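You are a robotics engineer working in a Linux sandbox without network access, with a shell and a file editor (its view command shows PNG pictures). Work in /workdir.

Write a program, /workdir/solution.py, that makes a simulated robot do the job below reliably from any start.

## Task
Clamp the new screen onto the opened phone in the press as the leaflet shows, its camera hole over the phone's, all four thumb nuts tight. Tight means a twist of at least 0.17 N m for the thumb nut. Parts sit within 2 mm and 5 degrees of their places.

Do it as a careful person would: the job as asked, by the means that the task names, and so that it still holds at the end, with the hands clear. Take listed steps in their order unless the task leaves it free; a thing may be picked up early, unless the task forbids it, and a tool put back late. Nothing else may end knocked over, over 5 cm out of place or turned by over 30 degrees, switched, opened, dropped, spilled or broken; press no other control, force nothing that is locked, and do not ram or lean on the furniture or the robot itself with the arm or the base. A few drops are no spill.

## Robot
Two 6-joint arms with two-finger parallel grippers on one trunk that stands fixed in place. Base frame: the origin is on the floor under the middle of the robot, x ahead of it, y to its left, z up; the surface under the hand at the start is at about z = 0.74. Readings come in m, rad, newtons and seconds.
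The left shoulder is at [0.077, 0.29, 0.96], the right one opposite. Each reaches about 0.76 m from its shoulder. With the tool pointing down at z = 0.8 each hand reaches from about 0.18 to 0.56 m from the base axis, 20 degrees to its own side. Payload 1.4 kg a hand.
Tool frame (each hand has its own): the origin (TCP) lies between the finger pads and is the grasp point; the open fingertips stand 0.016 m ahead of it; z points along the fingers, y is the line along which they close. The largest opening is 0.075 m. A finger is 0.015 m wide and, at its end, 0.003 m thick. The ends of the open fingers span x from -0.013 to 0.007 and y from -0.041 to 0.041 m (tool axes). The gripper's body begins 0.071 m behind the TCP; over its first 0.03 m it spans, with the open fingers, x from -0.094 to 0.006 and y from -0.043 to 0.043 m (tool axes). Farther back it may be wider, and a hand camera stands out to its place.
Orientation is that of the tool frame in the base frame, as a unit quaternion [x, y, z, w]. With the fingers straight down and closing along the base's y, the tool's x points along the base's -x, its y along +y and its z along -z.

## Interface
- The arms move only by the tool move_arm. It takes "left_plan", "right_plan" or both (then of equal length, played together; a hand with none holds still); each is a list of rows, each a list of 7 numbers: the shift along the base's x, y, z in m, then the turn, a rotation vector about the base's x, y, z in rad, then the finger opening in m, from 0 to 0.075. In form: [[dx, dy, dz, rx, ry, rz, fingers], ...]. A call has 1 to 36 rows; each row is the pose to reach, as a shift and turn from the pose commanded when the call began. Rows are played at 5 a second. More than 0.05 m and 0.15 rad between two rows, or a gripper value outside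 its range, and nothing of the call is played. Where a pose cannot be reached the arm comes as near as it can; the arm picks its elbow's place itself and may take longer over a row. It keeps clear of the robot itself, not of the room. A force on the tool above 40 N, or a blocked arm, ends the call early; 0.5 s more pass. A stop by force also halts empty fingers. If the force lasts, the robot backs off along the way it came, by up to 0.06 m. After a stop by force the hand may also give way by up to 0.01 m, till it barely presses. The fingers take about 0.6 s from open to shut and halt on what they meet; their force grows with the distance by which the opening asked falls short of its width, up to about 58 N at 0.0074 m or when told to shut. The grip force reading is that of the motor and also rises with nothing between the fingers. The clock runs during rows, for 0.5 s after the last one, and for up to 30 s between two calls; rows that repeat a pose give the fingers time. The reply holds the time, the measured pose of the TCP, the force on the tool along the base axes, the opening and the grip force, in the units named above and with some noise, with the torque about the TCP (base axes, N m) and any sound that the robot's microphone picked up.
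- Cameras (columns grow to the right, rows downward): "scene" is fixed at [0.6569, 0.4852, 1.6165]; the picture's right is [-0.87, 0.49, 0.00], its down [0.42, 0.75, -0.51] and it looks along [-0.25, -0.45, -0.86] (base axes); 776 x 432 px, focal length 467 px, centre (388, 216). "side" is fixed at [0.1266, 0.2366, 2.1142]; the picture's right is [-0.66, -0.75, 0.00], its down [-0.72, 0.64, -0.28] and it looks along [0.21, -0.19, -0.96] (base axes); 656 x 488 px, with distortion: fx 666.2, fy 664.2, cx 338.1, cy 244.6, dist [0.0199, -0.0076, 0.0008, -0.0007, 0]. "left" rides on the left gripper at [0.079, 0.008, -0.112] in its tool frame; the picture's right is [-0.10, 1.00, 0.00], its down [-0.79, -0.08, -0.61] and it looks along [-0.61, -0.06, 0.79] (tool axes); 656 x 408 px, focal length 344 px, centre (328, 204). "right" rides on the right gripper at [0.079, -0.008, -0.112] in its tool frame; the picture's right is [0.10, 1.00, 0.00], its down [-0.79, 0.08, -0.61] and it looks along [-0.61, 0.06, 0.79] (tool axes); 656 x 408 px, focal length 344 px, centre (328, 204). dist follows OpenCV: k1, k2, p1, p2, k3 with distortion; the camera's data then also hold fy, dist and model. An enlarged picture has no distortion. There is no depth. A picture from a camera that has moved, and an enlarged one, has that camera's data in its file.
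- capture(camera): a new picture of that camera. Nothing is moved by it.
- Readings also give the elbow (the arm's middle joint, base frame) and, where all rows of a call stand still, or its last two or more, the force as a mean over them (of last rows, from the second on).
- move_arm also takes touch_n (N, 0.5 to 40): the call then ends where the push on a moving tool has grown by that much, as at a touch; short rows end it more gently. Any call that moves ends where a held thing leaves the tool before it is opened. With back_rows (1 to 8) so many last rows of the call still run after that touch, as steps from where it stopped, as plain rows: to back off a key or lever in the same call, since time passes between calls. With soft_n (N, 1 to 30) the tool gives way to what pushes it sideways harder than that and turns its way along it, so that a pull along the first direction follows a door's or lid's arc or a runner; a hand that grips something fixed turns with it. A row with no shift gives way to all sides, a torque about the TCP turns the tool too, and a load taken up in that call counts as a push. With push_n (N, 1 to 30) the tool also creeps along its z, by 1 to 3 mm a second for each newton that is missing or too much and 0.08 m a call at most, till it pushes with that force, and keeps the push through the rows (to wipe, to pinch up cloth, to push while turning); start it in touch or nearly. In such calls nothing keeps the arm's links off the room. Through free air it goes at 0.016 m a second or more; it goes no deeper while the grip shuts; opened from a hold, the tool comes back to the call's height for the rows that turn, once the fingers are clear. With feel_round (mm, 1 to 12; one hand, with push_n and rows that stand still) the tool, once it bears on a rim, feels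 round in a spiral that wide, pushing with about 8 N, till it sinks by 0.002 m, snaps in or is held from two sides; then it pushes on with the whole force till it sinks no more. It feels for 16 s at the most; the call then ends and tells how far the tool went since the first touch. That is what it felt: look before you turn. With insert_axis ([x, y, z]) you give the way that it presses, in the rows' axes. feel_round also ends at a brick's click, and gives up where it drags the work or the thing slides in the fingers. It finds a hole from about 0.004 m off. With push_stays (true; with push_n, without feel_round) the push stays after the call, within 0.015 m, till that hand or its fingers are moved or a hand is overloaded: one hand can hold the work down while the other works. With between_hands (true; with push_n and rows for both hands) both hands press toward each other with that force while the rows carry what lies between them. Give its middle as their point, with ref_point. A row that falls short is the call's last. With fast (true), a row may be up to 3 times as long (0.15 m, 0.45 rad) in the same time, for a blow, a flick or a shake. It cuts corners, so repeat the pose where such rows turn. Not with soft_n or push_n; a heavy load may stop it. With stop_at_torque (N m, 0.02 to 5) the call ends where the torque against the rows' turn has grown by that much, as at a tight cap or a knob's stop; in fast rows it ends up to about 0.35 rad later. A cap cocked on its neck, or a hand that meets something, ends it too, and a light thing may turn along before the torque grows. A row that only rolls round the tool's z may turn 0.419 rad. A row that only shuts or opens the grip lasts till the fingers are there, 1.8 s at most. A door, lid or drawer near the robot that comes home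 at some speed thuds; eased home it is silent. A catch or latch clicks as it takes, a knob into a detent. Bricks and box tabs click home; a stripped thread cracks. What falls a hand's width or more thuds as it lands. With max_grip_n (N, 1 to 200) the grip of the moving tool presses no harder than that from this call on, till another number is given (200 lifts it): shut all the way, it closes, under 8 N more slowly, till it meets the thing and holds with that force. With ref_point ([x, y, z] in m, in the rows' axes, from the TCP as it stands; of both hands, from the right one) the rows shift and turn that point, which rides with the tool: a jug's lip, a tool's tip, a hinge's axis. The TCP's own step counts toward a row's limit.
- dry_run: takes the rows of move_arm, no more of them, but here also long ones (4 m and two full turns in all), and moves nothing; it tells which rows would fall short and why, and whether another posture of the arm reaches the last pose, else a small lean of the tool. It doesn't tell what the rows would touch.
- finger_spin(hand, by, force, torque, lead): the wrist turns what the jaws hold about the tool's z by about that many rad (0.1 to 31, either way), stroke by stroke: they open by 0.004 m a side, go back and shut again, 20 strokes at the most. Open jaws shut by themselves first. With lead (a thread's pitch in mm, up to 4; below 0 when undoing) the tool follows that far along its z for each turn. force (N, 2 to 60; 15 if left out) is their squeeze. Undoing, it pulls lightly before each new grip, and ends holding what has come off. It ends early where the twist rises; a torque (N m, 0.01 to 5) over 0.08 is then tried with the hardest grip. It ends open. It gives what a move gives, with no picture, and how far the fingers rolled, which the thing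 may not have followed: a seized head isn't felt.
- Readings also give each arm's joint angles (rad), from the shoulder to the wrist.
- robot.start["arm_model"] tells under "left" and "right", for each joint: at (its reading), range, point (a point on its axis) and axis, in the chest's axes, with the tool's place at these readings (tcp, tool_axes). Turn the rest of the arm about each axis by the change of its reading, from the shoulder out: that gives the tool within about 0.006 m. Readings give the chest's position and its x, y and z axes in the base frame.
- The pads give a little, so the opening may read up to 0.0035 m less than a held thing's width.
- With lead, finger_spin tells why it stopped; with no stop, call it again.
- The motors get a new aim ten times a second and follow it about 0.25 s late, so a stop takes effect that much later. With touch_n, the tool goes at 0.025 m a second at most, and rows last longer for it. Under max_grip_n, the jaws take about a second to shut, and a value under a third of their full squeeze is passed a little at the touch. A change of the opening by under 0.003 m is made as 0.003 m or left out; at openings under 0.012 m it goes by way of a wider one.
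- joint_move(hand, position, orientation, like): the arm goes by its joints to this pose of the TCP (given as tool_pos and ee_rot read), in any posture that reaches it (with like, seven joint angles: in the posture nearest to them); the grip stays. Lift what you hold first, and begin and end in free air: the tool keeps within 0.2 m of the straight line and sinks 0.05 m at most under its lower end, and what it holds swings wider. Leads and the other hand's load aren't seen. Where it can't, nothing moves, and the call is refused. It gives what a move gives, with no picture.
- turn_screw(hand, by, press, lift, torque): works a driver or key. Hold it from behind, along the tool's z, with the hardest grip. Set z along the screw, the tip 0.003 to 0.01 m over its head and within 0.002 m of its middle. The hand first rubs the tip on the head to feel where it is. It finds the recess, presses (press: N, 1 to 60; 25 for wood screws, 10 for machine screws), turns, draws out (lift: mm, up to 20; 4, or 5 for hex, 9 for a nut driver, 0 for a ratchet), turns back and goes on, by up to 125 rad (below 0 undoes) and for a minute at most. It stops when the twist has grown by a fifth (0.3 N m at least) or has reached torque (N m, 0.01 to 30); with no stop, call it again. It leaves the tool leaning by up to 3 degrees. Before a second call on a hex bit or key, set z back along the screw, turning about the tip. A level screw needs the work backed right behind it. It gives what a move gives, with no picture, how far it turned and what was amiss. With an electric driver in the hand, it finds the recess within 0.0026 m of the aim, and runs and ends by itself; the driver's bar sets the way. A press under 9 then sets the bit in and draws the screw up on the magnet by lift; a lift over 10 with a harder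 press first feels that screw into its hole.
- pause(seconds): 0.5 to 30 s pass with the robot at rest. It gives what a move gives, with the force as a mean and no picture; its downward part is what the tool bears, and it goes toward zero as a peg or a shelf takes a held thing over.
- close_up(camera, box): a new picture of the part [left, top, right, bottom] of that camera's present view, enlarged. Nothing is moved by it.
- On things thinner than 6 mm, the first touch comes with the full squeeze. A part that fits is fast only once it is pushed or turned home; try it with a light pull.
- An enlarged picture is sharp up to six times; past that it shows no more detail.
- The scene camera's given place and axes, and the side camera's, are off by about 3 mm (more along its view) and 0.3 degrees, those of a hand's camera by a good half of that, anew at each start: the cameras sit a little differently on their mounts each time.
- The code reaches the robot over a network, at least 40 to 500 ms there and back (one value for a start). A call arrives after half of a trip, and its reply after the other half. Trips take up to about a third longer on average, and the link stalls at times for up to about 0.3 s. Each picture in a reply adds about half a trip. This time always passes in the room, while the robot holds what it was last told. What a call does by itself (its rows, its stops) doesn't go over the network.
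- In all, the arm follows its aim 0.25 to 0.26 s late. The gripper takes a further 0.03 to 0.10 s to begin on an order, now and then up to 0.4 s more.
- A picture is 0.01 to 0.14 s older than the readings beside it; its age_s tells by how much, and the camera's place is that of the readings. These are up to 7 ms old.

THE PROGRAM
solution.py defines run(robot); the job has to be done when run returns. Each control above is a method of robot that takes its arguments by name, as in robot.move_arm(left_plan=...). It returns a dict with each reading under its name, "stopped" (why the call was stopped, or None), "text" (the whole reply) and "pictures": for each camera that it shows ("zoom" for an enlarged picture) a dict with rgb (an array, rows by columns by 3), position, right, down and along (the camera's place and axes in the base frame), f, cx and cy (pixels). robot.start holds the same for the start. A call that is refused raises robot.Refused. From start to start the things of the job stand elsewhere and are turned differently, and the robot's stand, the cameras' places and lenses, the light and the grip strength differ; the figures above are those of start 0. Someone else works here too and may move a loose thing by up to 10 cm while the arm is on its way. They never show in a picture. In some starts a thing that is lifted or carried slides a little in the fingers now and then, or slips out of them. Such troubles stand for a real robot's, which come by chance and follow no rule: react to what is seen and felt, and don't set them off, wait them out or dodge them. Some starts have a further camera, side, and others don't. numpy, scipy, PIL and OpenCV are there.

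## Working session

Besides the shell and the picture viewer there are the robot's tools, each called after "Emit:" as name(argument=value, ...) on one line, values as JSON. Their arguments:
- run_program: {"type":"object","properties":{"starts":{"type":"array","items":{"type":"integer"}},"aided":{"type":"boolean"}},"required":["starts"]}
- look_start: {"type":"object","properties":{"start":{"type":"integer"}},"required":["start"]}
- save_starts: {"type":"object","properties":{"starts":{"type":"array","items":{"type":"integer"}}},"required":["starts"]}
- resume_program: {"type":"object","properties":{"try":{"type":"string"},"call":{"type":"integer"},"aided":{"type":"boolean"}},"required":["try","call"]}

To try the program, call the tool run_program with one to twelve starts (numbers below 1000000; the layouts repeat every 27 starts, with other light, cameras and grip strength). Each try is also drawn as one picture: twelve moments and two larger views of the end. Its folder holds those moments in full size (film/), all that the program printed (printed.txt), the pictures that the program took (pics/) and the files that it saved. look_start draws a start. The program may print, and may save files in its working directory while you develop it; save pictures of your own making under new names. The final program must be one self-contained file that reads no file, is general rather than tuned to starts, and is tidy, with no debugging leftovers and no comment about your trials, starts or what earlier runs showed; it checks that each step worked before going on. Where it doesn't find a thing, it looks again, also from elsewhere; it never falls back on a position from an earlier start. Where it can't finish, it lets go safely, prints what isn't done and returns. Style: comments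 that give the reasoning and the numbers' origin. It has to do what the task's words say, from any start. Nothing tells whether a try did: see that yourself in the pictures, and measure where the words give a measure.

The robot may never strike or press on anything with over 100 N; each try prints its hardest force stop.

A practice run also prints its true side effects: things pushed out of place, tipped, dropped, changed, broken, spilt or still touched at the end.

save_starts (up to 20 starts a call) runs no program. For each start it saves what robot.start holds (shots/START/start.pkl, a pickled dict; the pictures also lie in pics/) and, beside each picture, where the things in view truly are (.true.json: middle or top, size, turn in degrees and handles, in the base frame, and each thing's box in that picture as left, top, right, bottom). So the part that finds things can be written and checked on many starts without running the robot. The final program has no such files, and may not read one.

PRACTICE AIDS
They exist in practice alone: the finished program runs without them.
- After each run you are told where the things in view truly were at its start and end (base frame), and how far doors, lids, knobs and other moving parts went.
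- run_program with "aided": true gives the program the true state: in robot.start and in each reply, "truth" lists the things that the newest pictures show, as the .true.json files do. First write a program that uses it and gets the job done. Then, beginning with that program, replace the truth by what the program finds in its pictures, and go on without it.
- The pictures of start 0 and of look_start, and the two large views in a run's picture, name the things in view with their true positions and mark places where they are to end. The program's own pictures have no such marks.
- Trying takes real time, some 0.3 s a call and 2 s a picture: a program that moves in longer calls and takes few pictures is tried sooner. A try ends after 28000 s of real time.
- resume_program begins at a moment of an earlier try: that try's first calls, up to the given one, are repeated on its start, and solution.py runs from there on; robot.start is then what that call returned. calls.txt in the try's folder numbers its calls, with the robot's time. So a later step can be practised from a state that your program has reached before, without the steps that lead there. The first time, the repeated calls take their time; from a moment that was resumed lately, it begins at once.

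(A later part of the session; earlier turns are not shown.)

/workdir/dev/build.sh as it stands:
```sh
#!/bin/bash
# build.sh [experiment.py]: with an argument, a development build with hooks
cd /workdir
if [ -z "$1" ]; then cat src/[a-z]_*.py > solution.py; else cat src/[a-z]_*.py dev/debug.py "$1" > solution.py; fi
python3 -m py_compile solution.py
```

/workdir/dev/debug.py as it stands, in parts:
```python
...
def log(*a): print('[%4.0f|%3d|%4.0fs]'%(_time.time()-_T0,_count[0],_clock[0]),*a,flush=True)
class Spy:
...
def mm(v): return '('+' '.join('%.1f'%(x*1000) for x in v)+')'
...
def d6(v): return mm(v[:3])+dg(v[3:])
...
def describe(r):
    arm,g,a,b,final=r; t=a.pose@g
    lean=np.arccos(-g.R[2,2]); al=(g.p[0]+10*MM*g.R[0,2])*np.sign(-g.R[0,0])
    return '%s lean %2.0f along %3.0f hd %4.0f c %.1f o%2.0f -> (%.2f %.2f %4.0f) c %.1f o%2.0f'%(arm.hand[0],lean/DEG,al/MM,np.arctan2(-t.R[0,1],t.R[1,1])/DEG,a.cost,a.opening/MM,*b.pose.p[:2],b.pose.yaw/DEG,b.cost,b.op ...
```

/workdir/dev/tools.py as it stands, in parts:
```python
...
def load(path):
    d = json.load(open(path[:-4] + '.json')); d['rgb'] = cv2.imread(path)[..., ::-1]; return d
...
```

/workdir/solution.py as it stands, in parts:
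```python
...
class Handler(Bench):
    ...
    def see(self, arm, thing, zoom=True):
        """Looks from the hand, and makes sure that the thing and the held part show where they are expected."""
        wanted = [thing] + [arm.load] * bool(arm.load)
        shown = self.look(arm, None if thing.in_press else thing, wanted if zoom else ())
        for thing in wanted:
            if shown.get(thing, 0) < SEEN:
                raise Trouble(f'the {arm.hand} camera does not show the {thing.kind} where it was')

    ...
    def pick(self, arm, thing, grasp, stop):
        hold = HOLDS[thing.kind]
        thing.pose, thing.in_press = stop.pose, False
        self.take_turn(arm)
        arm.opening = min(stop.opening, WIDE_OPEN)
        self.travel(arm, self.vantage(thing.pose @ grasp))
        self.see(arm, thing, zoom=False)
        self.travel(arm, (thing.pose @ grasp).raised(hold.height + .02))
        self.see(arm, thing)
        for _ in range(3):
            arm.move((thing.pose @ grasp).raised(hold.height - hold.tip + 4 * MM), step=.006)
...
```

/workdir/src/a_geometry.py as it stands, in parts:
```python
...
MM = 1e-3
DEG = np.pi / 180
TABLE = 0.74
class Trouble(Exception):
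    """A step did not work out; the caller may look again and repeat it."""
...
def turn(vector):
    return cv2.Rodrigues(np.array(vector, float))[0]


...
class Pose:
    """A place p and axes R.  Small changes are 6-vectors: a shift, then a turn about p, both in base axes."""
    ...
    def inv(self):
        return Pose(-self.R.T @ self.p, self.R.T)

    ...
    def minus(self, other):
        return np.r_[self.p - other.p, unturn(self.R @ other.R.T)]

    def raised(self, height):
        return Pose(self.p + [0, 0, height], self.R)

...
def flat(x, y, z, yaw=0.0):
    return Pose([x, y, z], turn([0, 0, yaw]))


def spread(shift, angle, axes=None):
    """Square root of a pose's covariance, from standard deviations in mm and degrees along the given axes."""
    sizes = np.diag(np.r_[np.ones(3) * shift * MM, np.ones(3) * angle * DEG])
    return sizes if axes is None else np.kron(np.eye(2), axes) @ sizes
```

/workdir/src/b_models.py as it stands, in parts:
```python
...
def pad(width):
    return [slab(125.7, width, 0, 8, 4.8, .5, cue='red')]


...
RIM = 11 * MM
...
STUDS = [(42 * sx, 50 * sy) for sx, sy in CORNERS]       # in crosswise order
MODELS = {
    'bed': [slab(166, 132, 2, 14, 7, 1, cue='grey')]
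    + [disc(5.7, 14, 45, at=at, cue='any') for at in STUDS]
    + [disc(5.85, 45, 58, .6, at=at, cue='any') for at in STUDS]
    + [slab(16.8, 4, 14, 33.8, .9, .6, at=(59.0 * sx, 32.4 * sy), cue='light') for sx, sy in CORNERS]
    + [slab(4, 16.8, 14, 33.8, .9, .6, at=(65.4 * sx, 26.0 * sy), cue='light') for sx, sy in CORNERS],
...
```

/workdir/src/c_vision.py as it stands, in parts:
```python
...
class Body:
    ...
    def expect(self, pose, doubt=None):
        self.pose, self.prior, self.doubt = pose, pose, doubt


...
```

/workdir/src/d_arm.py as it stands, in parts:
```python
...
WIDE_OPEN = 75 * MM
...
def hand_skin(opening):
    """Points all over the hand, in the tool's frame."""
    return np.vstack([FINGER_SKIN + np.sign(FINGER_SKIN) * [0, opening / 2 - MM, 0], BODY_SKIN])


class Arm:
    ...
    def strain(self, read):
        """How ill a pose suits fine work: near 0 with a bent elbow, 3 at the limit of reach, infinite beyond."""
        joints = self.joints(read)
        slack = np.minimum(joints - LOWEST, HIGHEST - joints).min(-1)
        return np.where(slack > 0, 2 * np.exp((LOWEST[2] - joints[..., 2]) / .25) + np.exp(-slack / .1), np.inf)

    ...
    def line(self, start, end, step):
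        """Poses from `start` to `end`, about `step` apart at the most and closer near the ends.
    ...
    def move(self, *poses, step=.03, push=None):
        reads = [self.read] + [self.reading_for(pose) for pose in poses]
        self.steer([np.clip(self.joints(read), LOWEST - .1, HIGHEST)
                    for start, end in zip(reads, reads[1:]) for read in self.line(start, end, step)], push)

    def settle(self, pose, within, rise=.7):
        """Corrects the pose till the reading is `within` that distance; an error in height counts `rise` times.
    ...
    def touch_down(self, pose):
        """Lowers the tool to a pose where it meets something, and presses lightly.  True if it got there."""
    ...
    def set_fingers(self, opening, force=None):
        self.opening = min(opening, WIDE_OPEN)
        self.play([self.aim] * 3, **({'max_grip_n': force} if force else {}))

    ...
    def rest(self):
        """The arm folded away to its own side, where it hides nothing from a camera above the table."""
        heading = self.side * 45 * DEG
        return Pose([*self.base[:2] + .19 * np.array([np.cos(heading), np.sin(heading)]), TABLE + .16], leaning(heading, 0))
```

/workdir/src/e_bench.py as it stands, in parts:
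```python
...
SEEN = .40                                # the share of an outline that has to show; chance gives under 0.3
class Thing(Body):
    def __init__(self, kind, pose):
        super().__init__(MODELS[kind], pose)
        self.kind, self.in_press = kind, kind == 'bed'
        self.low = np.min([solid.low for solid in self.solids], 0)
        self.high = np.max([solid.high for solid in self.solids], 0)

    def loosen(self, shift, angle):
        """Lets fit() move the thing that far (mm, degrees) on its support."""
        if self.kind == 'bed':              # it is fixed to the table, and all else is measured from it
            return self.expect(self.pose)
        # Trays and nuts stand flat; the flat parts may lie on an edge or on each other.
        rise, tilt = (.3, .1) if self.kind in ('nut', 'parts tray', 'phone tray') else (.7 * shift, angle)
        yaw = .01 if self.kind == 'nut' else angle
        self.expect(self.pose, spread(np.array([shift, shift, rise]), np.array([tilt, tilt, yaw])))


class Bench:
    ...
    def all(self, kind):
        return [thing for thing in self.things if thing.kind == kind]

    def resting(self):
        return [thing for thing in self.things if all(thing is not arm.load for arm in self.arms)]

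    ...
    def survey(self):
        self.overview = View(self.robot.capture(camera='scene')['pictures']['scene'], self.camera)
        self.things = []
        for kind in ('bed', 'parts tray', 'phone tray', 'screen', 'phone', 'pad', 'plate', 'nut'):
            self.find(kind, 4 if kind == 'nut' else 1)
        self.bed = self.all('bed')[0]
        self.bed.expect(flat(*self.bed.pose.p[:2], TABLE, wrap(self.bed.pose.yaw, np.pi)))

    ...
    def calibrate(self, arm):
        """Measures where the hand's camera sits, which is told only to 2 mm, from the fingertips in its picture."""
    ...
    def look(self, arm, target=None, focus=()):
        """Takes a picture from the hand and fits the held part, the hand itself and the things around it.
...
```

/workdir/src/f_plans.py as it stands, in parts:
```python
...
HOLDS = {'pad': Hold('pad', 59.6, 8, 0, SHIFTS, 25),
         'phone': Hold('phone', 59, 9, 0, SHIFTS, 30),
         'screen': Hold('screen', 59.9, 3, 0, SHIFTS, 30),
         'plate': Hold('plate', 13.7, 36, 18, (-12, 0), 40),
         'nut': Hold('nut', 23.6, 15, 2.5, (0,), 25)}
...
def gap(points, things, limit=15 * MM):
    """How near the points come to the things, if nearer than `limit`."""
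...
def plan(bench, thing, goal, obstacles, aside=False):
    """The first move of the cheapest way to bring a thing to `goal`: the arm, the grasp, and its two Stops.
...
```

```bash
cd /workdir; cat > src/g_job.py <<'E'


# -------------------------------------------------------------------------------------------------- handling

GUIDE_TOP, STUD_TOP = 33.8 * MM, 58 * MM
LEVELS = {'pad': 14 * MM, 'phone': 22 * MM, 'screen': 31 * MM, 'plate': 34 * MM}     # undersides, in the leaflet's order
NUT_SET_ON, NUT_DOWN, PITCH = 52 * MM, 46 * MM, 1 * MM       # a nut's underside before and after its six turns
NO_PUSH = np.zeros(3)


class Handler(Bench):
    """Takes parts and puts them down."""

    def travel(self, arm, goal):
        """Goes up, across and down to `goal`, no higher than needed: a part that slips out should not fall far."""
        points, start, things = hand_skin(arm.opening), arm.pose, self.resting()
        if arm.load:
            points = np.vstack([points, arm.grip(HOLDS[arm.load.kind].skin)])
        for z in TABLE + np.arange(.02, .2, .012):
            up, over = (pose.raised(max(z - pose.p[2], 0)) for pose in (start, goal))
            if all(pose(points)[:, 2].min() > TABLE + 15 * MM and gap(pose(points), things) > 14 * MM
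                   for pose in [up] + arm.line(up, over, .015)):
                break
        if up.p[2] > start.p[2]:
            arm.move(up, step=.012)
        if np.linalg.norm(goal.p - start.p) > .1:
            arm.latest = np.zeros(6)
        arm.move(over)
        if over.p[2] > goal.p[2]:
            arm.move(goal, step=.012)

    def park(self, arm):
        if np.linalg.norm(arm.pose.p - arm.rest.p) > .05:
            self.travel(arm, arm.rest)

    def take_turn(self, arm):
        for other in self.arms:
            if other is not arm:
                self.park(other)

    def see(self, arm, thing, zoom=True):
        """Looks from the hand, and makes sure that the thing and the held part show where they are expected."""
        wanted = [thing] + [arm.load] * bool(arm.load)
        shown = self.look(arm, None if thing.in_press else thing, wanted if zoom else ())
        for thing in wanted:
            if shown.get(thing, 0) < SEEN:
                raise Trouble(f'the {arm.hand} camera does not show the {thing.kind} where it was')

    def vantage(self, tool):
        """Back along the fingers from a tool pose: safe even if the hand is 20 mm off, and with a wide view."""
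        pose = tool @ Pose([.015, 0, -.11])
        return pose.raised(max(TABLE + .12 - pose.p[2], 0))

    def pick(self, arm, thing, grasp, stop):
        hold = HOLDS[thing.kind]
        thing.pose, thing.in_press = stop.pose, False
        self.take_turn(arm)
        arm.opening = min(stop.opening, WIDE_OPEN)
        self.travel(arm, self.vantage(thing.pose @ grasp))
        self.see(arm, thing, zoom=False)
        self.travel(arm, (thing.pose @ grasp).raised(hold.height - hold.tip + .02))
        self.see(arm, thing)
        for _ in range(3):
            arm.move((thing.pose @ grasp).raised(hold.height - hold.tip + 4 * MM), step=.006)
            arm.settle((thing.pose @ grasp).raised(hold.height - hold.tip + 4 * MM), 1.2 * MM, rise=.4)
            self.see(arm, thing)
            if np.linalg.norm(arm.pose.minus(thing.pose @ grasp) * [.5, 1, 0, .03, .03, .03]) < 1.5 * MM:
                break
        tool = thing.pose @ grasp
        if hold.tip:
            arm.move(tool, step=.004)
            arm.settle(tool, 1.2 * MM, rise=1)
        else:
            trays = self.all('parts tray') + self.all('phone tray')
            if any(gap(tool.raised(3 * MM)(hand_skin(arm.opening + more * MM)), trays) <= 0 for more in (-6, 0, 6)):
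                # A tray's rim is under a finger: the fingers go down to it, then closer to the part, then on.
                arm.move(tool.raised(max(TABLE + RIM - 1.5 * MM - thing.pose.p[2], 0)), step=.004, push=NO_PUSH)
                arm.set_fingers(hold.width + 2 * MM)
            arm.touch_down(tool)
        arm.set_fingers(0, hold.force)
        log('  closed', mm([arm.width]), d6(arm.pose.minus(tool)), arm.force)
        if not -4.5 * MM < arm.width - hold.width < 1.5 * MM:
            raise Trouble(f'the fingers did not close on the {thing.kind}')
        arm.load, arm.grip = thing, grasp.inv()
        if thing.kind == 'pad':             # it is squeezed narrower, and would else seem farther from the camera
            thing.solids = pad(arm.width / MM + .5)
        arm.move(arm.pose.raised(.02), step=.005)
        if self.look(arm, focus=[thing])[thing] < SEEN:
            raise Trouble(f'the {thing.kind} does not show in the fingers')
        log('  grip', d6(arm.grip.inv().minus(grasp)))

    def release(self, arm, opening):
        thing = arm.load
        thing.pose = arm.pose @ arm.grip
        arm.set_fingers(opening)
        arm.load, thing.solids = None, MODELS[thing.kind]
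        arm.move(arm.pose.raised(.025), step=.006)

    def put_down(self, arm, stop):
        thing = arm.load
        self.travel(arm, stop.pose.raised(.02) @ arm.grip.inv())
        self.look(arm)
        arm.touch_down(stop.pose @ arm.grip.inv())
        self.release(arm, stop.opening)
        thing.pose = flat(*thing.pose.p[:2], TABLE, thing.pose.yaw)

    def hover(self, arm, pose, within):
        """Brings the held part to a pose over the press, by sight."""
        for _ in range(3):
            arm.move(pose @ arm.grip.inv(), step=.006)
            arm.settle(pose @ arm.grip.inv(), within)
            self.see(arm, self.bed)
            if np.linalg.norm(arm.load.pose.minus(pose) * [1, 1, .7, .03, .06, .06]) < 1.3 * within:
                break
        log('  hover', d6(arm.load.pose.minus(pose)))

    def slide_in(self, arm, goal):
        """Lays a flat part between the guides, which leave it less room than the arm can hit.

        So it goes in with one corner first and is slid against the guides, which then line it up."""
        side, level = arm.side, goal.p[2] - TABLE
        corner = self.bed.pose @ Pose([-63 * MM, side * 30 * MM, level])

        def tilted(ahead, inward, height, pitch, roll):
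            shift = np.array([ahead * MM, -side * inward * MM, GUIDE_TOP - level + height * MM])
            return corner @ Pose(shift, turn([-side * roll * DEG, -pitch * DEG, 0])) @ corner.inv() @ goal

        deep, pitch, roll, down = (-2.8, 3, 6, -1.5) if arm.load.kind == 'screen' else (-7, 5, 10, 0)
        self.travel(arm, tilted(9, 5, 32, pitch, roll) @ arm.grip.inv())
        self.see(arm, self.bed)
        self.hover(arm, tilted(9, 5, 4, pitch, roll), 1.3 * MM)
        for way, push in [((3, 5, deep, pitch, roll), (0, 0, 0)),
                          ((0, 5, deep, pitch, roll), (-1.5, 0, down)),
                          ((0, 4, deep, 0, roll), (-1.2, 0, down)),
                          ((0, 0, deep, 0, roll), (-.6, 1.5, down)),
                          ((0, 0, deep, 0, 0), (-.4, 1.2, down))]:
            arm.move(tilted(*way) @ arm.grip.inv(), step=.005, push=np.array(push) * [1, side, 1])
            self.see(arm, self.bed)

    def thread_on(self, arm, goal):
        """Lowers the plate or a nut over the studs."""
        clear = TABLE + STUD_TOP - goal.p[2] - (4 * MM if arm.load.kind == 'plate' else 0)
        self.travel(arm, goal.raised(clear + .02) @ arm.grip.inv())
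        self.see(arm, self.bed)
        for _ in range(5):
            self.hover(arm, goal.raised(clear + 3 * MM), .8 * MM)
            arm.touch_down(goal.raised(clear - 5 * MM) @ arm.grip.inv())
            self.see(arm, self.bed)
            log('  on?', d6(arm.load.pose.minus(goal.raised(clear))), arm.force)
            if arm.load.pose.p[2] < goal.p[2] + clear - 3 * MM:
                break

    def insert(self, arm, stop):
        thing = arm.load
        for _ in range(3):
            (self.thread_on if thing.kind in ('plate', 'nut') else self.slide_in)(arm, stop.pose)
            arm.touch_down(stop.pose @ arm.grip.inv())
            self.see(arm, self.bed)
            log('  end', d6(thing.pose.minus(stop.pose)), arm.force)
            if abs(thing.pose.p[2] - stop.pose.p[2]) < 2 * MM:
                break
        self.release(arm, stop.opening)
        thing.pose = stop.pose
        self.see(arm, thing)
        log('  placed', d6(thing.pose.minus(stop.pose)))
        thing.pose, thing.in_press = stop.pose, True

    def bring(self, thing, goal, aside=False):
        while True:
            others = [other for other in self.things if other is not thing]
            arm, grasp, start, end, final = plan(self, thing, goal, others, aside)
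            log('plan', thing.kind, describe((arm, grasp, start, end, final)))
            self.pick(arm, thing, grasp, start)
            if final:
                return self.insert(arm, end)
            self.put_down(arm, end)
            if aside:
                return

    def prepare(self):
        for arm in self.arms:
            self.park(arm)
        self.survey()
        for arm in self.arms:
            self.calibrate(arm)
            self.take_turn(arm)
            hold = HOLDS['pad']
            over = self.bed.pose.raised(.045)
            grasp = min(zip(hold.grasps, hold.costs), key=lambda way: way[1] + arm.strain(over @ way[0]))[0]
            self.travel(arm, self.vantage(over @ grasp))
            self.see(arm, self.bed, zoom=False)
            self.travel(arm, over.raised(.03) @ grasp)
            self.see(arm, self.bed)
E
python3 - <<'E'
s=open('/workdir/src/e_bench.py').read()
s=s.replace('''            return self.expect(self.pose)
''','''            return self.expect(self.pose)
        if self.in_press:                   # guides and studs hold it at its seat
            return self.expect(self.seat, spread(np.array([.4, .4, .2]), np.array([.1, .1, .2])))
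''')
s=s.replace("self.kind, self.in_press = kind, kind == 'bed'","self.kind, self.seat = kind, pose if kind == 'bed' else None      # the seat is its pose once it is in the press")
s=s.replace("if self.in_press:","if self.seat:")
open('/workdir/src/e_bench.py','w').write(s)
s=open('/workdir/src/g_job.py').read()
s=s.replace("None if thing.in_press else thing","None if thing.seat else thing").replace("thing.pose, thing.in_press = stop.pose, False","thing.pose, thing.seat = stop.pose, None").replace("thing.pose, thing.in_press = stop.pose, True","thing.pose = thing.seat = stop.pose")
open('/workdir/src/g_job.py','w').write(s)
E
cat >> dev/debug.py <<'E'
import pickle as _pk
def dump(B,name):
    st=dict(things=[(t.kind,t.pose.p,t.pose.R,t.seat and (t.seat.p,t.seat.R)) for t in B.things],
      arms=[{k:((v.p,v.R) if isinstance(v,Pose) else v) for k,v in a.__dict__.items() if k not in('robot','load','grip')} for a in B.arms],call=_count[0],pics={k:v for k,v in B.robot.start['pictures'].items()})
    _pk.dump(st,open('state_%s.pkl'%name,'wb')); log('DUMP',name)
def restore(robot,path,cls):
    st=_pk.load(open(path,'rb')); R=Spy(robot); R.start=dict(robot.start); R.start['pictures']=st['pics']
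    for k,v in _pk.load(open('/workdir/shots/0/start.pkl','rb')).items(): R.start.setdefault(k,v)
    B=cls(R); _count[0]=st['call']
    for k,p,Rm,seat in st['things']:
        t=Thing(k,Pose(p,Rm)); t.seat=seat and Pose(*seat); B.things.append(t)
    B.bed=B.all('bed')[0]
    for a,d in zip(B.arms,st['arms']): a.__dict__.update({k:(Pose(*v) if isinstance(v,tuple) else v) for k,v in d.items()})
    return B
E
cat > dev/x3.py <<'E'
def run(robot):
    B=Handler(Spy(robot)); LOOKLOG[0]=False
    try:
        B.prepare()
        for kind in ('pad','phone','screen','plate'):
            S=B.all('screen')[0]
            if kind=='phone': B.bring(S,B.bed.pose.raised(.031),True)
            th=B.all(kind)[0]; B.bring(th,B.bed.pose.raised(LEVELS[kind])); dump(B,kind)
        for nut,at in zip(B.all('nut'),STUDS): B.bring(nut,B.bed.pose@Pose([at[0]*MM,at[1]*MM,NUT_SET_ON]))
        dump(B,'nuts')
    except Trouble as e: log('TROUBLE',e)
E
dev/build.sh dev/x3.py
```

```text
(no output)
```

Emit:
run_program(starts=[5], aided=true)

```text
start 5: the program ran to its end; ended at 217 s after 166 calls; force stops 0; side effects: pr plate is still touched; picture: runs/029_start5/film.png
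truly, at the start (base frame, m): red press pad middle [0.564, -0.246, 0.748], turned -93.0 degrees; gold opened phone middle [0.57, 0.196, 0.748], turned -89.0 degrees; white-rimmed screen middle [0.612, 0.316, 0.752], turned -69.0 degrees; clear press plate middle [0.569, -0.139, 0.762], turned -93.0 degrees; thumb nut middle [0.468, -0.091, 0.751], turned -93.0 degrees; thumb nut middle [0.465, -0.143, 0.751], turned -93.0 degrees; thumb nut middle [0.462, -0.195, 0.751], turned -93.0 degrees; thumb nut middle [0.46, -0.247, 0.751], turned -93.0 degrees; screen press bed middle [0.56, 0.04, 0.769], turned -90.0 degrees; blue parts tray middle [0.543, -0.173, 0.745], turned -93.0 degrees; blue parts tray middle [0.569, 0.242, 0.745], turned -89.0 degrees
truly, at the end (base frame, m): red press pad middle [0.56, 0.04, 0.758], turned -90.0 degrees; gold opened phone middle [0.56, 0.04, 0.766], turned -90.0 degrees; white-rimmed screen middle [0.56, 0.04, 0.772], turned -90.0 degrees; clear press plate middle [0.56, 0.04, 0.831], turned -90.0 degrees; thumb nut middle [0.468, -0.091, 0.751], turned -93.0 degrees; thumb nut middle [0.465, -0.143, 0.751], turned -93.0 degrees; thumb nut middle [0.462, -0.195, 0.751], turned -93.0 degrees; thumb nut middle [0.46, -0.247, 0.751], turned -93.0 degrees; screen press bed middle [0.56, 0.04, 0.769], turned -90.0 degrees; blue parts tray middle [0.569, 0.242, 0.745], turned -89.0 degrees; blue parts tray middle [0.543, -0.173, 0.745], turned -93.0 degrees; screen press leaflet middle [0.844, -0.008, 0.873], turned -89.0 degrees
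[  23| 15|   7s] calibrate left True (0.8 -0.7 -2.5)(0.1 -0.0 -0.0)
[  32| 20|  20s] calibrate right True (-0.9 -0.1 2.1)(-0.0 0.0 0.0)
[  44| 25|  34s] plan pad r lean 36 along   0 hd   -3 c 0.2 o68 -> (0.55 0.04   -0) c 0.4 o72
[  64| 38|  50s]   closed (57.4) (0.9 0.3 -0.7)(0.1 -0.2 -0.0) [-1.6  0.   3.8]
[  69| 40|  52s]   grip (1.2 0.1 0.8)(0.0 -0.3 -0.1)
[  86| 48|  63s]   hover (0.4 -0.1 -0.8)(-0.1 0.0 0.1)
[ 113| 61|  76s]   end (-0.0 -1.3 0.1)(0.2 0.3 0.1) [-1.8  0.3  0.6]
[ 118| 64|  80s]   placed (-1.2 -0.5 0.3)(0.0 -0.0 0.0)
[ 118| 64|  80s] DUMP pad
[ 119| 64|  80s] plan screen l lean 24 along -12 hd   21 c 0.3 o72 -> (0.35 0.18   40) c 0.0 o72
[ 143| 74|  99s]   closed (58.9) (0.8 -1.0 -1.0)(-0.6 -0.1 -0.2) [-0.9  0.   3.1]
[ 148| 76| 101s]   grip (0.5 0.2 0.4)(-0.5 0.0 -0.4)
[ 165| 83| 112s] plan phone l lean 28 along -12 hd    1 c 0.0 o71 -> (0.55 0.04   -0) c 0.3 o71
[ 178| 92| 124s]   closed (59.3) (1.0 -0.4 0.3)(0.0 -0.0 -0.0) [-0.1 -0.3  3.3]
[ 182| 94| 126s]   grip (1.0 0.1 0.8)(-0.0 -0.1 -0.1)
[ 196|100| 134s]   hover (-0.7 0.8 -0.0)(0.3 0.2 -0.1)
[ 223|113| 146s]   end (0.1 -0.4 0.3)(-0.4 0.0 -0.1) [ 1.7 -1.7  2.9]
[ 228|116| 150s]   placed (0.3 -0.2 0.1)(0.1 0.0 -0.0)
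[ 228|116| 150s] DUMP phone
[ 229|116| 150s] plan screen l lean 28 along -12 hd   40 c 0.0 o72 -> (0.55 0.04   -0) c 0.3 o72
[ 246|126| 164s]   closed (58.9) (0.6 1.1 0.2)(-0.1 -0.0 0.2) [ 0.8 -0.3  4.9]
[ 251|128| 166s]   grip (1.3 0.0 0.6)(-0.2 0.0 0.4)
[ 266|134| 174s]   hover (-0.9 0.7 -1.3)(0.2 0.2 -0.0)
[ 294|147| 185s]   end (1.7 0.3 -0.0)(0.1 0.5 0.1) [ 0.7 -0.7  4.1]
[ 300|150| 189s]   placed (-0.2 0.3 0.2)(0.0 0.0 0.1)
[ 300|150| 189s] DUMP screen
[ 300|150| 189s] plan plate r lean 36 along -12 hd   -3 c 0.0 o26 -> (0.55 0.04   -0) c 0.4 o26
[ 322|160| 208s]   closed (13.7) (0.4 -0.1 0.6)(0.1 -0.1 -0.2) [-0.8 -1.1  3.8]
[ 326|162| 210s]   grip (0.7 0.1 1.5)(-0.1 0.1 -0.2)
[ 335|166| 216s] TROUBLE the right camera does not show the bed where it was
```

```bash
cd /workdir; cut -c1-130 runs/029_start5/printed.txt | head -40
```

```text
[  23| 15|   7s] calibrate left True (0.8 -0.7 -2.5)(0.1 -0.0 -0.0)
[  32| 20|  20s] calibrate right True (-0.9 -0.1 2.1)(-0.0 0.0 0.0)
[  44| 25|  34s] plan pad r lean 36 along   0 hd   -3 c 0.2 o68 -> (0.55 0.04   -0) c 0.4 o72
[  64| 38|  50s]   closed (57.4) (0.9 0.3 -0.7)(0.1 -0.2 -0.0) [-1.6  0.   3.8]
[  69| 40|  52s]   grip (1.2 0.1 0.8)(0.0 -0.3 -0.1)
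[  86| 48|  63s]   hover (0.4 -0.1 -0.8)(-0.1 0.0 0.1)
[ 113| 61|  76s]   end (-0.0 -1.3 0.1)(0.2 0.3 0.1) [-1.8  0.3  0.6]
[ 118| 64|  80s]   placed (-1.2 -0.5 0.3)(0.0 -0.0 0.0)
[ 118| 64|  80s] DUMP pad
[ 119| 64|  80s] plan screen l lean 24 along -12 hd   21 c 0.3 o72 -> (0.35 0.18   40) c 0.0 o72
[ 143| 74|  99s]   closed (58.9) (0.8 -1.0 -1.0)(-0.6 -0.1 -0.2) [-0.9  0.   3.1]
[ 148| 76| 101s]   grip (0.5 0.2 0.4)(-0.5 0.0 -0.4)
[ 165| 83| 112s] plan phone l lean 28 along -12 hd    1 c 0.0 o71 -> (0.55 0.04   -0) c 0.3 o71
[ 178| 92| 124s]   closed (59.3) (1.0 -0.4 0.3)(0.0 -0.0 -0.0) [-0.1 -0.3  3.3]
[ 182| 94| 126s]   grip (1.0 0.1 0.8)(-0.0 -0.1 -0.1)
[ 196|100| 134s]   hover (-0.7 0.8 -0.0)(0.3 0.2 -0.1)
[ 223|113| 146s]   end (0.1 -0.4 0.3)(-0.4 0.0 -0.1) [ 1.7 -1.7  2.9]
[ 228|116| 150s]   placed (0.3 -0.2 0.1)(0.1 0.0 -0.0)
[ 228|116| 150s] DUMP phone
[ 229|116| 150s] plan screen l lean 28 along -12 hd   40 c 0.0 o72 -> (0.55 0.04   -0) c 0.3 o72
[ 246|126| 164s]   closed (58.9) (0.6 1.1 0.2)(-0.1 -0.0 0.2) [ 0.8 -0.3  4.9]
[ 251|128| 166s]   grip (1.3 0.0 0.6)(-0.2 0.0 0.4)
[ 266|134| 174s]   hover (-0.9 0.7 -1.3)(0.2 0.2 -0.0)
[ 294|147| 185s]   end (1.7 0.3 -0.0)(0.1 0.5 0.1) [ 0.7 -0.7  4.1]
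[ 300|150| 189s]   placed (-0.2 0.3 0.2)(0.0 0.0 0.1)
[ 300|150| 189s] DUMP screen
[ 300|150| 189s] plan plate r lean 36 along -12 hd   -3 c 0.0 o26 -> (0.55 0.04   -0) c 0.4 o26
[ 322|160| 208s]   closed (13.7) (0.4 -0.1 0.6)(0.1 -0.1 -0.2) [-0.8 -1.1  3.8]
[ 326|162| 210s]   grip (0.7 0.1 1.5)(-0.1 0.1 -0.2)
[ 335|166| 216s] TROUBLE the right camera does not show the bed where it was
```

```bash
cd /workdir; cat > dev/v.py <<'E'
import sys,glob,cv2,numpy as np
run=glob.glob('/workdir/runs/%s*'%sys.argv[1])[0]; f=sorted(glob.glob(run+'/v*.jpg'),key=lambda x:int(x.split('/v')[-1].split('_')[0]))
T=[]
for n in map(int,sys.argv[2:]):
    p=min(f,key=lambda x:abs(int(x.split('/v')[-1].split('_')[0])-n)); im=cv2.resize(cv2.imread(p),(656,408)); cv2.putText(im,p.split('/')[-1][:-4],(4,400),0,.5,(0,255,255),1); T.append(im)
if len(T)%2 and len(T)>1: T.append(T[0]*0)
cv2.imwrite('/workdir/dev/m.png',T[0] if len(T)==1 else np.vstack([np.hstack(T[i:i+2]) for i in range(0,len(T),2)]))
E
python3 dev/v.py 029 162 166
```

```text
(no output)
```

View /workdir/dev/m.png

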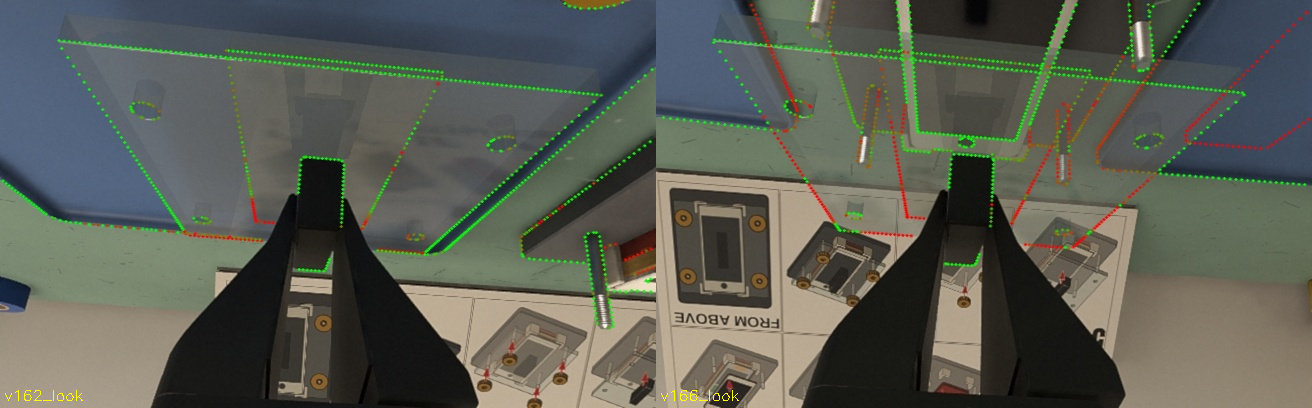

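```bash
cd /workdir; python3 - <<'E'
s=open('/workdir/src/g_job.py').read()
s=s.replace('''        for thing in wanted:
            if shown.get(thing, 0) < SEEN:''','''        shown[self.bed] = max(shown.get(part, 0) for part in self.things if part.seat)
        for thing in wanted:
            if shown.get(thing, 0) < SEEN:''')
open('/workdir/src/g_job.py','w').write(s)
E
cat > dev/x6.py <<'E'
def run(robot):
    B=restore(robot,'/workdir/runs/029_start5/state_screen.pkl',Handler); LOOKLOG[0]=False
    try:
        B.bring(B.all('plate')[0],B.bed.pose.raised(LEVELS['plate'])); dump(B,'plate')
        for nut,at in zip(B.all('nut'),STUDS): B.bring(nut,B.bed.pose@Pose([at[0]*MM,at[1]*MM,NUT_SET_ON]))
        dump(B,'nuts')
    except Trouble as e: log('TROUBLE',e)
E
dev/build.sh dev/x6.py
```

```text
(no output)
```

Emit:
resume_program(try="029_start5", call=150, aided=true)

```text
start 5: the program ran to its end; ended at 445 s after 267 calls; force stops 0; side effects: none; picture: runs/030_start5/film.png
truly, at the start (base frame, m): red press pad middle [0.564, -0.246, 0.748], turned -93.0 degrees; gold opened phone middle [0.57, 0.196, 0.748], turned -89.0 degrees; white-rimmed screen middle [0.612, 0.316, 0.752], turned -69.0 degrees; clear press plate middle [0.569, -0.139, 0.762], turned -93.0 degrees; thumb nut middle [0.468, -0.091, 0.751], turned -93.0 degrees; thumb nut middle [0.465, -0.143, 0.751], turned -93.0 degrees; thumb nut middle [0.462, -0.195, 0.751], turned -93.0 degrees; thumb nut middle [0.46, -0.247, 0.751], turned -93.0 degrees; screen press bed middle [0.56, 0.04, 0.769], turned -90.0 degrees; blue parts tray middle [0.543, -0.173, 0.745], turned -93.0 degrees; blue parts tray middle [0.569, 0.242, 0.745], turned -89.0 degrees
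truly, at the end (base frame, m): red press pad middle [0.56, 0.04, 0.758], turned -90.0 degrees; gold opened phone middle [0.56, 0.04, 0.766], turned -90.0 degrees; white-rimmed screen middle [0.56, 0.04, 0.772], turned -90.0 degrees; clear press plate middle [0.56, 0.04, 0.792], turned -90.0 degrees; thumb nut middle [0.468, -0.091, 0.751], turned -93.0 degrees; thumb nut middle [0.465, -0.143, 0.751], turned -93.0 degrees; thumb nut middle [0.593, 0.1, 0.797], turned -109.0 degrees; thumb nut middle [0.46, -0.247, 0.751], turned -93.0 degrees; screen press bed middle [0.56, 0.04, 0.769], turned -90.0 degrees; blue parts tray middle [0.569, 0.242, 0.745], turned -89.0 degrees; screen press leaflet middle [0.844, -0.008, 0.873], turned -89.0 degrees; blue parts tray middle [0.543, -0.173, 0.745], turned -93.0 degrees
 -2.4 -0.1]
[ 278|200| 245s]   placed (2.0 -0.7 1.1)(-0.5 -5.1 -0.6)
[ 278|200| 245s] DUMP plate
[ 279|200| 245s] plan nut l lean 40 along   0 hd  -45 c 0.7 o36 -> (0.60 0.09  -15) c 0.1 o36
[ 306|212| 269s]   closed (22.8) (-0.9 0.9 -1.0)(0.2 0.3 -0.1) [ 1.2 -2.   0.9]
[ 310|214| 271s]   grip (-1.7 0.1 -0.9)(0.1 -0.1 0.0)
[ 329|222| 282s]   hover (0.4 -0.1 -0.0)(-0.0 -0.2 -0.3)
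[ 335|226| 285s]   on? (3.4 -1.0 -1.6)(-0.5 -1.0 -0.2) [ 0.7 -0.1  2.2]
[ 345|233| 291s]   hover (-0.4 0.6 -0.3)(-0.1 -0.3 0.1)
[ 353|237| 294s]   on? (1.4 -0.1 -0.5)(0.1 -0.3 -0.0) [-0.1 -0.1  5.9]
[ 363|244| 300s]   hover (0.0 0.2 0.9)(-0.2 -0.2 0.0)
[ 369|248| 303s]   on? (1.2 -0.1 -0.7)(-0.1 -0.3 0.0) [-1.   1.   4.4]
[ 375|253| 307s]   hover (-0.7 0.3 -0.2)(0.1 -0.1 -0.2)
[ 383|257| 311s]   on? (1.2 -0.1 -0.7)(0.0 -0.2 -0.1) [1.5 0.7 4.1]
[ 391|262| 315s]   hover (-0.9 0.3 -0.6)(0.1 0.1 -0.2)
[ 397|266| 318s]   on? (0.6 -0.2 -0.7)(0.0 -0.1 -0.0) [-1.7  0.1  6.9]
[ 402|270| 322s]   end (1.3 -0.5 5.3)(-0.3 -0.6 0.0) [-1.   0.2  5.9]
[ 412|278| 328s]   hover (0.2 0.3 0.3)(0.1 0.3 -0.1)
[ 419|282| 332s]   on? (4.5 -1.3 -2.1)(-0.5 -0.5 0.0) [0.4 0.3 3.2]
[ 429|290| 338s]   hover (-0.2 0.4 -0.5)(0.1 -0.0 0.1)
[ 438|294| 341s]   on? (0.6 -0.1 -0.6)(-0.1 -0.5 0.1) [ 0.3 -0.8  5.2]
[ 444|297| 344s]   hover (-0.1 -0.0 0.3)(0.2 0.3 -0.1)
[ 451|301| 347s]   on? (1.4 -0.5 -0.7)(-0.2 -0.7 -0.2) [-3.7  0.   6.7]
[ 471|313| 357s]   hover (0.2 0.5 0.3)(0.2 -0.0 0.1)
[ 478|317| 360s]   on? (0.4 0.3 -0.6)(0.2 -0.2 0.0) [-2.   0.9  4.5]
[ 492|325| 367s]   hover (-0.0 0.5 -0.8)(0.2 0.1 0.1)
[ 498|329| 370s]   on? (1.7 -0.7 -0.6)(-0.2 -0.6 0.1) [-1.7  1.4  6.2]
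[ 505|333| 374s]   end (1.1 -0.3 5.4)(-0.2 -0.6 0.1) [-2.1  1.5  5.8]
[ 519|344| 383s]   hover (0.7 -0.3 -0.2)(-0.1 -0.1 -0.0)
[ 526|348| 387s]   on? (1.5 -0.6 -0.6)(-0.2 -0.3 -0.0) [-3.8 -0.1  4. ]
[ 542|361| 398s]   hover (0.3 0.0 0.1)(-0.2 -0.0 -0.0)
[ 548|365| 401s]   on? (1.3 0.2 -0.6)(-0.0 -0.3 -0.0) [-1.7  1.   4.4]
[ 564|379| 412s]   hover (0.3 -0.1 1.0)(0.0 -0.1 -0.0)
[ 569|383| 416s]   on? (1.5 -0.7 -0.6)(-0.1 -0.4 -0.0) [-1.  -0.1  6.4]
[ 572|385| 417s]   hover (-0.7 -0.0 -1.1)(0.2 0.3 -0.0)
[ 577|389| 421s]   on? (1.7 -0.8 -0.6)(-0.3 -0.6 -0.0) [-2.4  0.8  3.6]
[ 597|406| 434s]   hover (-0.4 0.4 -0.3)(0.1 0.1 -0.1)
[ 603|410| 438s]   on? (1.5 -1.2 -0.6)(-0.4 -0.6 -0.1) [ 0.1 -0.5  3.6]
[ 609|414| 441s]   end (1.1 -0.4 5.4)(-0.2 -0.4 0.0) [-1.1  0.6  5.7]
[ 614|417| 445s] TROUBLE the left camera does not show the nut where it was
```

```bash
cd /workdir; head -24 runs/030_start5/printed.txt | cut -c1-130; python3 dev/v.py 030 185 200 214 266
```

```text
[ 197|150|   0s] plan plate r lean 36 along -12 hd   -3 c 0.0 o26 -> (0.55 0.04   -0) c 0.4 o26
[ 221|163| 210s]   closed (13.7) (2.0 0.6 0.5)(0.1 -0.6 -0.1) [ 0.6  0.8 -0.2]
[ 225|165| 212s]   grip (1.9 0.0 0.8)(0.2 -0.6 -0.0)
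[ 263|191| 236s]   hover (-0.7 -0.7 -1.0)(-0.2 0.3 -0.0)
[ 268|194| 239s]   on? (-0.9 -0.9 -11.4)(-0.1 0.2 0.1) [ 0.4 -0.1 -1. ]
[ 273|197| 242s]   end (0.0 -0.4 0.7)(-0.4 -0.9 -0.5) [-2.7 -2.4 -0.1]
[ 278|200| 245s]   placed (2.0 -0.7 1.1)(-0.5 -5.1 -0.6)
[ 278|200| 245s] DUMP plate
[ 279|200| 245s] plan nut l lean 40 along   0 hd  -45 c 0.7 o36 -> (0.60 0.09  -15) c 0.1 o36
[ 306|212| 269s]   closed (22.8) (-0.9 0.9 -1.0)(0.2 0.3 -0.1) [ 1.2 -2.   0.9]
[ 310|214| 271s]   grip (-1.7 0.1 -0.9)(0.1 -0.1 0.0)
[ 329|222| 282s]   hover (0.4 -0.1 -0.0)(-0.0 -0.2 -0.3)
[ 335|226| 285s]   on? (3.4 -1.0 -1.6)(-0.5 -1.0 -0.2) [ 0.7 -0.1  2.2]
[ 345|233| 291s]   hover (-0.4 0.6 -0.3)(-0.1 -0.3 0.1)
[ 353|237| 294s]   on? (1.4 -0.1 -0.5)(0.1 -0.3 -0.0) [-0.1 -0.1  5.9]
[ 363|244| 300s]   hover (0.0 0.2 0.9)(-0.2 -0.2 0.0)
[ 369|248| 303s]   on? (1.2 -0.1 -0.7)(-0.1 -0.3 0.0) [-1.   1.   4.4]
[ 375|253| 307s]   hover (-0.7 0.3 -0.2)(0.1 -0.1 -0.2)
[ 383|257| 311s]   on? (1.2 -0.1 -0.7)(0.0 -0.2 -0.1) [1.5 0.7 4.1]
[ 391|262| 315s]   hover (-0.9 0.3 -0.6)(0.1 0.1 -0.2)
[ 397|266| 318s]   on? (0.6 -0.2 -0.7)(0.0 -0.1 -0.0) [-1.7  0.1  6.9]
[ 402|270| 322s]   end (1.3 -0.5 5.3)(-0.3 -0.6 0.0) [-1.   0.2  5.9]
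[ 412|278| 328s]   hover (0.2 0.3 0.3)(0.1 0.3 -0.1)
[ 419|282| 332s]   on? (4.5 -1.3 -2.1)(-0.5 -0.5 0.0) [0.4 0.3 3.2]
```

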